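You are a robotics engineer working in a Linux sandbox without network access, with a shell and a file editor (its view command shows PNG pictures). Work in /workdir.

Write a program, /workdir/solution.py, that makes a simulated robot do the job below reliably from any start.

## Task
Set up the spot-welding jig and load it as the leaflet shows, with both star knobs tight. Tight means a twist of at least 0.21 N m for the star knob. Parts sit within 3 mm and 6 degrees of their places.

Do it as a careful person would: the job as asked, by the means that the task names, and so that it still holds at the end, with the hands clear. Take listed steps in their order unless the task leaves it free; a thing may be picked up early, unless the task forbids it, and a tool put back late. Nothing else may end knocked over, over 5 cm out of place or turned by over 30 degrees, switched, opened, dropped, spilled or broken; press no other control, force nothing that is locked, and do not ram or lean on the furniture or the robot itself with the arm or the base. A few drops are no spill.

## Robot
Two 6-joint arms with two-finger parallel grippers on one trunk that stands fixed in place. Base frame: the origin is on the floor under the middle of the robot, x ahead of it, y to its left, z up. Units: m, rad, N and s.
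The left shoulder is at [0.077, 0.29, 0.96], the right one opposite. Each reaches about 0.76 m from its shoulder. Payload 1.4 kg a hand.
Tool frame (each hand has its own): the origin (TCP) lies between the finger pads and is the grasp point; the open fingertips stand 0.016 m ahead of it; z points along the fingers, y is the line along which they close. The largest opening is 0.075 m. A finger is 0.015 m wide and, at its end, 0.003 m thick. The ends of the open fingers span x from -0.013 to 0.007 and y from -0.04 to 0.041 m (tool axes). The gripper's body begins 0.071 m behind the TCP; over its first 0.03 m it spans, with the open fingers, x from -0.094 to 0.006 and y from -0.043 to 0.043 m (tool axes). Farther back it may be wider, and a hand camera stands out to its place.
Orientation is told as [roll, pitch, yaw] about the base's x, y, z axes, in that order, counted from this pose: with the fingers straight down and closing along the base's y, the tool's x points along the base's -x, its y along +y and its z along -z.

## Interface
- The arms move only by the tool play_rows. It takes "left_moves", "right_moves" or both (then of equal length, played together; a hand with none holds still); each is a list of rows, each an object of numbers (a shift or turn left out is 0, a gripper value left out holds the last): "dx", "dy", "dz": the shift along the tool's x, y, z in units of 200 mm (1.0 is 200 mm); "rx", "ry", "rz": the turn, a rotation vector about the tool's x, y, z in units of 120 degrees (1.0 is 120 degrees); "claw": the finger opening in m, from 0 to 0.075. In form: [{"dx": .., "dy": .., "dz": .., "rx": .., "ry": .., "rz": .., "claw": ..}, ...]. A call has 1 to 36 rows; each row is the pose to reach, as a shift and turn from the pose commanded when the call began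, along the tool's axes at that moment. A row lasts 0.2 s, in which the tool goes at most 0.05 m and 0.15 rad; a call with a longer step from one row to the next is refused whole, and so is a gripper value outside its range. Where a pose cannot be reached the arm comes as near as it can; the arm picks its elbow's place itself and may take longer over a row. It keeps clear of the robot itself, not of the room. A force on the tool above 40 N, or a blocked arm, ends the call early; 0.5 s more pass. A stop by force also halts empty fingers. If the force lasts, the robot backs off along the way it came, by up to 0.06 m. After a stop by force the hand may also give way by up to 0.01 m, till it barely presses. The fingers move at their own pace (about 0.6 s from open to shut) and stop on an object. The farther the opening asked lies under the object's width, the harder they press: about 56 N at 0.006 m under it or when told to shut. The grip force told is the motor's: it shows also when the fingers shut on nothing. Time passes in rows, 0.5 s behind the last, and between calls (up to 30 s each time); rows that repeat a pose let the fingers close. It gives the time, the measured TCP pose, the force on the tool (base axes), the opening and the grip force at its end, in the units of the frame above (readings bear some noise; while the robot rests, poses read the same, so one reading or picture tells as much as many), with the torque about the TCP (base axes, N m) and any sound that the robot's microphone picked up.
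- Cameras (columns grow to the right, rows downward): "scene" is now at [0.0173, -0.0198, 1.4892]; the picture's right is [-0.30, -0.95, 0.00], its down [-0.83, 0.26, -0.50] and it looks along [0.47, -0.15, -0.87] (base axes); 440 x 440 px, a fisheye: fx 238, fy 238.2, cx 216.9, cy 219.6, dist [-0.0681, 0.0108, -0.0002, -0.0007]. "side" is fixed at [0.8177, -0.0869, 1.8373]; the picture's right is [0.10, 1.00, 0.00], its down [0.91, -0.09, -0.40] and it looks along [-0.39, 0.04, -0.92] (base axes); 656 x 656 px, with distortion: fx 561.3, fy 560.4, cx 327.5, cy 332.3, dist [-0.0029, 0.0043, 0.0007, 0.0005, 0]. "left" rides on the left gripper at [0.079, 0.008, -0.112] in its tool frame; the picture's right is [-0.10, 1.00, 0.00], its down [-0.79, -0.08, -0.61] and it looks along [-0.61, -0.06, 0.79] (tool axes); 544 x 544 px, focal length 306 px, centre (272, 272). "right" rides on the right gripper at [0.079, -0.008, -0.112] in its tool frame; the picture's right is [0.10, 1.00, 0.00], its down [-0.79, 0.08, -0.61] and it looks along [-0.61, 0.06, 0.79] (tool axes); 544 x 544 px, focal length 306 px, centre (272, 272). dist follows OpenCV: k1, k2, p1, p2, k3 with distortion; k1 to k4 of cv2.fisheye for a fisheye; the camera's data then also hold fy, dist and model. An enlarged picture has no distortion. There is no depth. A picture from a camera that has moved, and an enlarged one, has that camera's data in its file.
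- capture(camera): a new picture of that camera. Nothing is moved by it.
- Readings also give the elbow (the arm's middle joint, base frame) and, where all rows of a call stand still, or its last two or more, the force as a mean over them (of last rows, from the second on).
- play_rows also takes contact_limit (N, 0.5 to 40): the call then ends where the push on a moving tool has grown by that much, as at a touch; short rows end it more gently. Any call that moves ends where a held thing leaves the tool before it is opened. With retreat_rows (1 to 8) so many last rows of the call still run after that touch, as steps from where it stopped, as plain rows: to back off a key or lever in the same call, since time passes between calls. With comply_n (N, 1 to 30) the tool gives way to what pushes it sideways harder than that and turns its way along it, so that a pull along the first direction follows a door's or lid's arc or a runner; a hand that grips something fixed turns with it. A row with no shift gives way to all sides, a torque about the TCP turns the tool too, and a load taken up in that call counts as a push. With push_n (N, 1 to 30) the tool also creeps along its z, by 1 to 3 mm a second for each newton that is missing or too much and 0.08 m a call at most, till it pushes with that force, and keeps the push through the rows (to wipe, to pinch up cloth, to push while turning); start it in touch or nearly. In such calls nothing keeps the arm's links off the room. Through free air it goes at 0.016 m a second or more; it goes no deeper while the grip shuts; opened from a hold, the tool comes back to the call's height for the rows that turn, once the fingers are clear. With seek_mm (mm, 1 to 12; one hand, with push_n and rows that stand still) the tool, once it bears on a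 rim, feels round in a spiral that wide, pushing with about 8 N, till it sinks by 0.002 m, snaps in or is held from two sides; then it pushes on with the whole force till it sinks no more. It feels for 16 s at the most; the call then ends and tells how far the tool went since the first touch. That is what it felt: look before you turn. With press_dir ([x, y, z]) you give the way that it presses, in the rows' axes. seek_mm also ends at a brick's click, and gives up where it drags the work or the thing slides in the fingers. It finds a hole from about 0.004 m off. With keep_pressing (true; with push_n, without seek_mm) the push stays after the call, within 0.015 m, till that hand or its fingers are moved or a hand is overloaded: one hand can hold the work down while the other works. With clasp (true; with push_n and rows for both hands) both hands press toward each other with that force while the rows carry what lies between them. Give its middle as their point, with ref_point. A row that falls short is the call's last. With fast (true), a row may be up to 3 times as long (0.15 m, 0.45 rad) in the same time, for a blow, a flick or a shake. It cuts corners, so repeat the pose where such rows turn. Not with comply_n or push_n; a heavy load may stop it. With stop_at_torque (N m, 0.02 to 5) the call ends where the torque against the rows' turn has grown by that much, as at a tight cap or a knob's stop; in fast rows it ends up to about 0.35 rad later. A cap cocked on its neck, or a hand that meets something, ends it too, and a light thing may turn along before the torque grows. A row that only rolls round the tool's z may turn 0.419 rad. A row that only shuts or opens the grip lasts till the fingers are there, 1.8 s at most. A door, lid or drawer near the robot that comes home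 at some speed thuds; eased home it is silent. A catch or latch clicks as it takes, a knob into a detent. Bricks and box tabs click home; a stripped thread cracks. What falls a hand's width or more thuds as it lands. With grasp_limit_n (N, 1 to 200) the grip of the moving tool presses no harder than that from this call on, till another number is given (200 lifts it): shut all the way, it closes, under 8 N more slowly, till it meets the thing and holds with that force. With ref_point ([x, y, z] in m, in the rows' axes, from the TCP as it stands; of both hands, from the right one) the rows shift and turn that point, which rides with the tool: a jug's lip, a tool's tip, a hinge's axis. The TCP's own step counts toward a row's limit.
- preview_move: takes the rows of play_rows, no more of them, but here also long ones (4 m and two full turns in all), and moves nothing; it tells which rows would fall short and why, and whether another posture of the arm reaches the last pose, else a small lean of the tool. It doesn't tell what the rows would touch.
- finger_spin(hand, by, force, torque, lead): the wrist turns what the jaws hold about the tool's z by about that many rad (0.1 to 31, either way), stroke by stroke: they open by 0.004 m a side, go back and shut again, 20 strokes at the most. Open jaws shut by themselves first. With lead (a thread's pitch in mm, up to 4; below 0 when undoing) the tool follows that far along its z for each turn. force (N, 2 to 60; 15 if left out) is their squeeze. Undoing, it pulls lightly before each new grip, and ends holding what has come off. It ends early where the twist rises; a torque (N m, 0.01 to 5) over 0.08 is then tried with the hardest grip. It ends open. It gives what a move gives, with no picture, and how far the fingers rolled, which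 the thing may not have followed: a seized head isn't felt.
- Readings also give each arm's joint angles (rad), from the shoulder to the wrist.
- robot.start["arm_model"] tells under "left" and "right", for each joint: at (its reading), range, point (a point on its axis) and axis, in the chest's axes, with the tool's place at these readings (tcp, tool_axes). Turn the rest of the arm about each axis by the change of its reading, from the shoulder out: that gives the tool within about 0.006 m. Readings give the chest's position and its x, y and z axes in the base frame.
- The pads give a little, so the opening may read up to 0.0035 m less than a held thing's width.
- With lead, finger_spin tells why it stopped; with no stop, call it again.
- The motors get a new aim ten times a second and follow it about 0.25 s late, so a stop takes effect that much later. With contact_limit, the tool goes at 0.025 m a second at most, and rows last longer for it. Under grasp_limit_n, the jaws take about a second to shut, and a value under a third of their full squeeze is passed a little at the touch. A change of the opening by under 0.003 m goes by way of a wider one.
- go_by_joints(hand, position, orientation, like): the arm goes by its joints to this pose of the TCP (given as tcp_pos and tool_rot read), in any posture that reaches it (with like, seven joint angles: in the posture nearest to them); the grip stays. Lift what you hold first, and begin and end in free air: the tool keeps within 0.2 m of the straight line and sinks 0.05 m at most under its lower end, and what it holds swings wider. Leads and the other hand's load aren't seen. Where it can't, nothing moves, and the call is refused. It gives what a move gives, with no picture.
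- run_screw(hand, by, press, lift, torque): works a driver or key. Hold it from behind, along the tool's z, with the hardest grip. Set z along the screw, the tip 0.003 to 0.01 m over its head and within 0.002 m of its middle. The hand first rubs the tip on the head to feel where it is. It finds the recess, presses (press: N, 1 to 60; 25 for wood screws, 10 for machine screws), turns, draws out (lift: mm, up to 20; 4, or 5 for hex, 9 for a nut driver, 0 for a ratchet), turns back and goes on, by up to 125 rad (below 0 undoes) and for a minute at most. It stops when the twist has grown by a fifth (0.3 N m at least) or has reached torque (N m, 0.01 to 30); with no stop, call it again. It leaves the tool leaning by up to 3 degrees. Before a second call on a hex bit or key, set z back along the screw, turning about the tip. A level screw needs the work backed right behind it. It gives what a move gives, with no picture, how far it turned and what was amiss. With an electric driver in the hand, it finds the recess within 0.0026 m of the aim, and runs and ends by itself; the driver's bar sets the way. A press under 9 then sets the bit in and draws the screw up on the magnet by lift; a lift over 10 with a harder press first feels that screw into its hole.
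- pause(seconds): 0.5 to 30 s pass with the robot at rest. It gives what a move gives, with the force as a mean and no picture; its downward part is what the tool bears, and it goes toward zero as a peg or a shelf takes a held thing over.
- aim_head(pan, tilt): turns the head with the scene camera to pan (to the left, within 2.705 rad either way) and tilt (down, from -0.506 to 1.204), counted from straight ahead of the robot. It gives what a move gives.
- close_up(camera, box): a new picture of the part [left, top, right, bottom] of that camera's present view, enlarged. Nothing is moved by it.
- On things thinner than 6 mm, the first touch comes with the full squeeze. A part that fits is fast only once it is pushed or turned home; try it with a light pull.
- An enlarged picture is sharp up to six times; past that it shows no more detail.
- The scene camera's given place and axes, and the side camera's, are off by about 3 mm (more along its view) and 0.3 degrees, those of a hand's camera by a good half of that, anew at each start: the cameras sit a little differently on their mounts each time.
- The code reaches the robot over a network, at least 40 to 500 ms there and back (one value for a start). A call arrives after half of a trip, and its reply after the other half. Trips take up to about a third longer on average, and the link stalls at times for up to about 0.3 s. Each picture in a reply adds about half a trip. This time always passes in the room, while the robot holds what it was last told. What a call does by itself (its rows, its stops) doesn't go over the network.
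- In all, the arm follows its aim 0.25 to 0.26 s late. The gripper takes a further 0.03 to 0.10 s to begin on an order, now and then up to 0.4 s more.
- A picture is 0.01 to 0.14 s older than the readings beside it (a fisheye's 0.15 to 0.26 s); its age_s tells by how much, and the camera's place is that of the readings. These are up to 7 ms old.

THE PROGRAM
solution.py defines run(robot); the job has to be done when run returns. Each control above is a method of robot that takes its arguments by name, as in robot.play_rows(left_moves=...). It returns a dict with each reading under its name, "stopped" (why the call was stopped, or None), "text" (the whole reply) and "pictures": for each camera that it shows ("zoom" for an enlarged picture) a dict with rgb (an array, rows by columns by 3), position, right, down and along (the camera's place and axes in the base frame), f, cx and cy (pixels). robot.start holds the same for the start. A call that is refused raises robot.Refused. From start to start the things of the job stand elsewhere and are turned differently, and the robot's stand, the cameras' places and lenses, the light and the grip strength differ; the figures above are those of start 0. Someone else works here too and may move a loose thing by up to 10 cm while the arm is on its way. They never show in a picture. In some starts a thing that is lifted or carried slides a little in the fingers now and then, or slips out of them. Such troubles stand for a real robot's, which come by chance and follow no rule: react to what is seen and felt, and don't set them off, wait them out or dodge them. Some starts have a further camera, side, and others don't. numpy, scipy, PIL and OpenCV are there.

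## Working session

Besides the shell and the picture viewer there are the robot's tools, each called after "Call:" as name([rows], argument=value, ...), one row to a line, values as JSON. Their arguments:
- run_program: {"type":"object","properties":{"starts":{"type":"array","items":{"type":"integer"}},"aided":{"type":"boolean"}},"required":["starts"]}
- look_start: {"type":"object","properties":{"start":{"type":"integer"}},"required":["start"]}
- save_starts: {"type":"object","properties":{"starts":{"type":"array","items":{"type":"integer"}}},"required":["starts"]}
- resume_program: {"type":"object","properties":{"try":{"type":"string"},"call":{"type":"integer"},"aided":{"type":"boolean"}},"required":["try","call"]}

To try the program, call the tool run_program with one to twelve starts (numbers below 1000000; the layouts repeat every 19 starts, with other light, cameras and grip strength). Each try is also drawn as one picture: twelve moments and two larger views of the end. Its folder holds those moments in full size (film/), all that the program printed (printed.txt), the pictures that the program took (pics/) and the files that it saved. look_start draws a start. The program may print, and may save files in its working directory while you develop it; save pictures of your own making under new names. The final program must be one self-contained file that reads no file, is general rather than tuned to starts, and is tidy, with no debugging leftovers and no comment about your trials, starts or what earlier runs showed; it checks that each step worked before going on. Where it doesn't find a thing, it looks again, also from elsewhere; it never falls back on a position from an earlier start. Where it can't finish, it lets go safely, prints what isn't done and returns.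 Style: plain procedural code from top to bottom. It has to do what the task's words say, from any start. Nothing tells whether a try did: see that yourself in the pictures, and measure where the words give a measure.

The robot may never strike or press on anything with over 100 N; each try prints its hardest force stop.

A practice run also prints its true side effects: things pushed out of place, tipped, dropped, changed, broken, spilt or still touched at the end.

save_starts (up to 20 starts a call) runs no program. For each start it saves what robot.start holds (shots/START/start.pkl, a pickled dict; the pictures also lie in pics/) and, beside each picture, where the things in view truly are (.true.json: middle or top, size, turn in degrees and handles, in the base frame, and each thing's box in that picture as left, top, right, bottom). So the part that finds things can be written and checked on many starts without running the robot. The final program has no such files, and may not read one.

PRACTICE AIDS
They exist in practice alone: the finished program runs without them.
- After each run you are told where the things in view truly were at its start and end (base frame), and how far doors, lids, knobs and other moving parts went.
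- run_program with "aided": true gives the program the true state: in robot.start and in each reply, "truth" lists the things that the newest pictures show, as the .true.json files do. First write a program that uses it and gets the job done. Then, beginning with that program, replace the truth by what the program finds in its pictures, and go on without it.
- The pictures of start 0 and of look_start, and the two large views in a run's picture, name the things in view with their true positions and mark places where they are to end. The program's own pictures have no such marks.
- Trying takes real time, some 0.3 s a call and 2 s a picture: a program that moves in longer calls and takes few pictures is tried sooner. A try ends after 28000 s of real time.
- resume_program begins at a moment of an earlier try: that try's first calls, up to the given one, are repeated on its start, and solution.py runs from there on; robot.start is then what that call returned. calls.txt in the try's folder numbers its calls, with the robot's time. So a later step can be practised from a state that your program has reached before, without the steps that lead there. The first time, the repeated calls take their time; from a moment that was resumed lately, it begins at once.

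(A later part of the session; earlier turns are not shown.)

View /workdir/v/k.png

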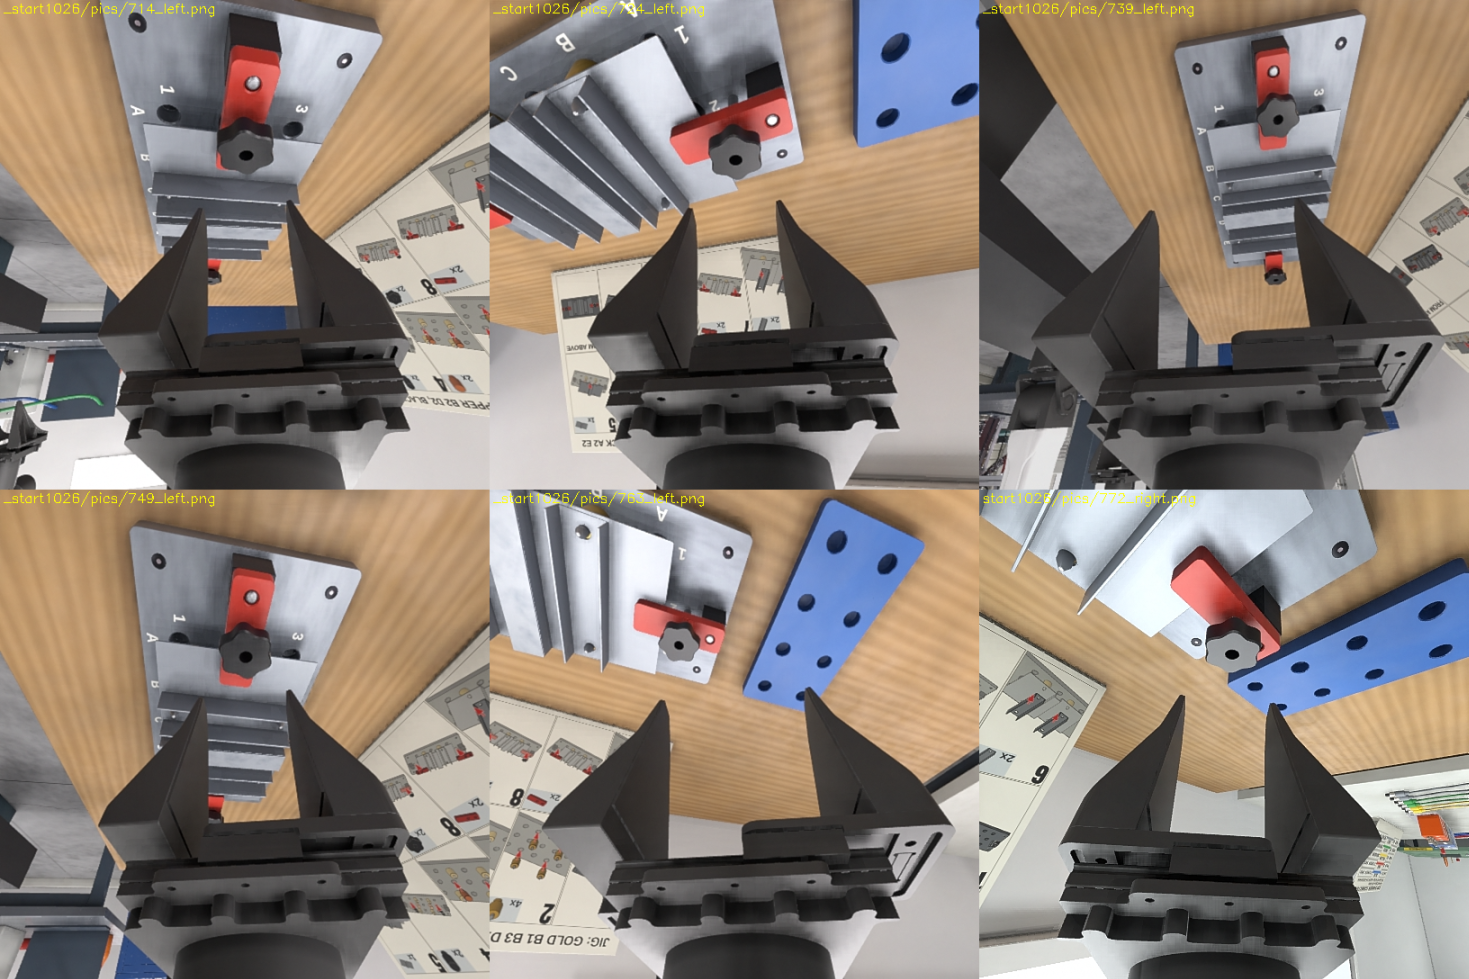

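```bash
cd /workdir && for s in 1022 1026 1031; do cmp solution.py runs/033_start$s/solution.py && echo same; done; cat runs/033_start10*/printed.txt | sort | uniq -c; grep -n -E "^import|^from" solution.py
```

```text
same
same
same
     10 The jig is set up and loaded, and both knobs are tight.
8:import cv2
9:import numpy as np
10:from scipy.spatial import ConvexHull
11:from scipy.spatial.transform import Rotation
```

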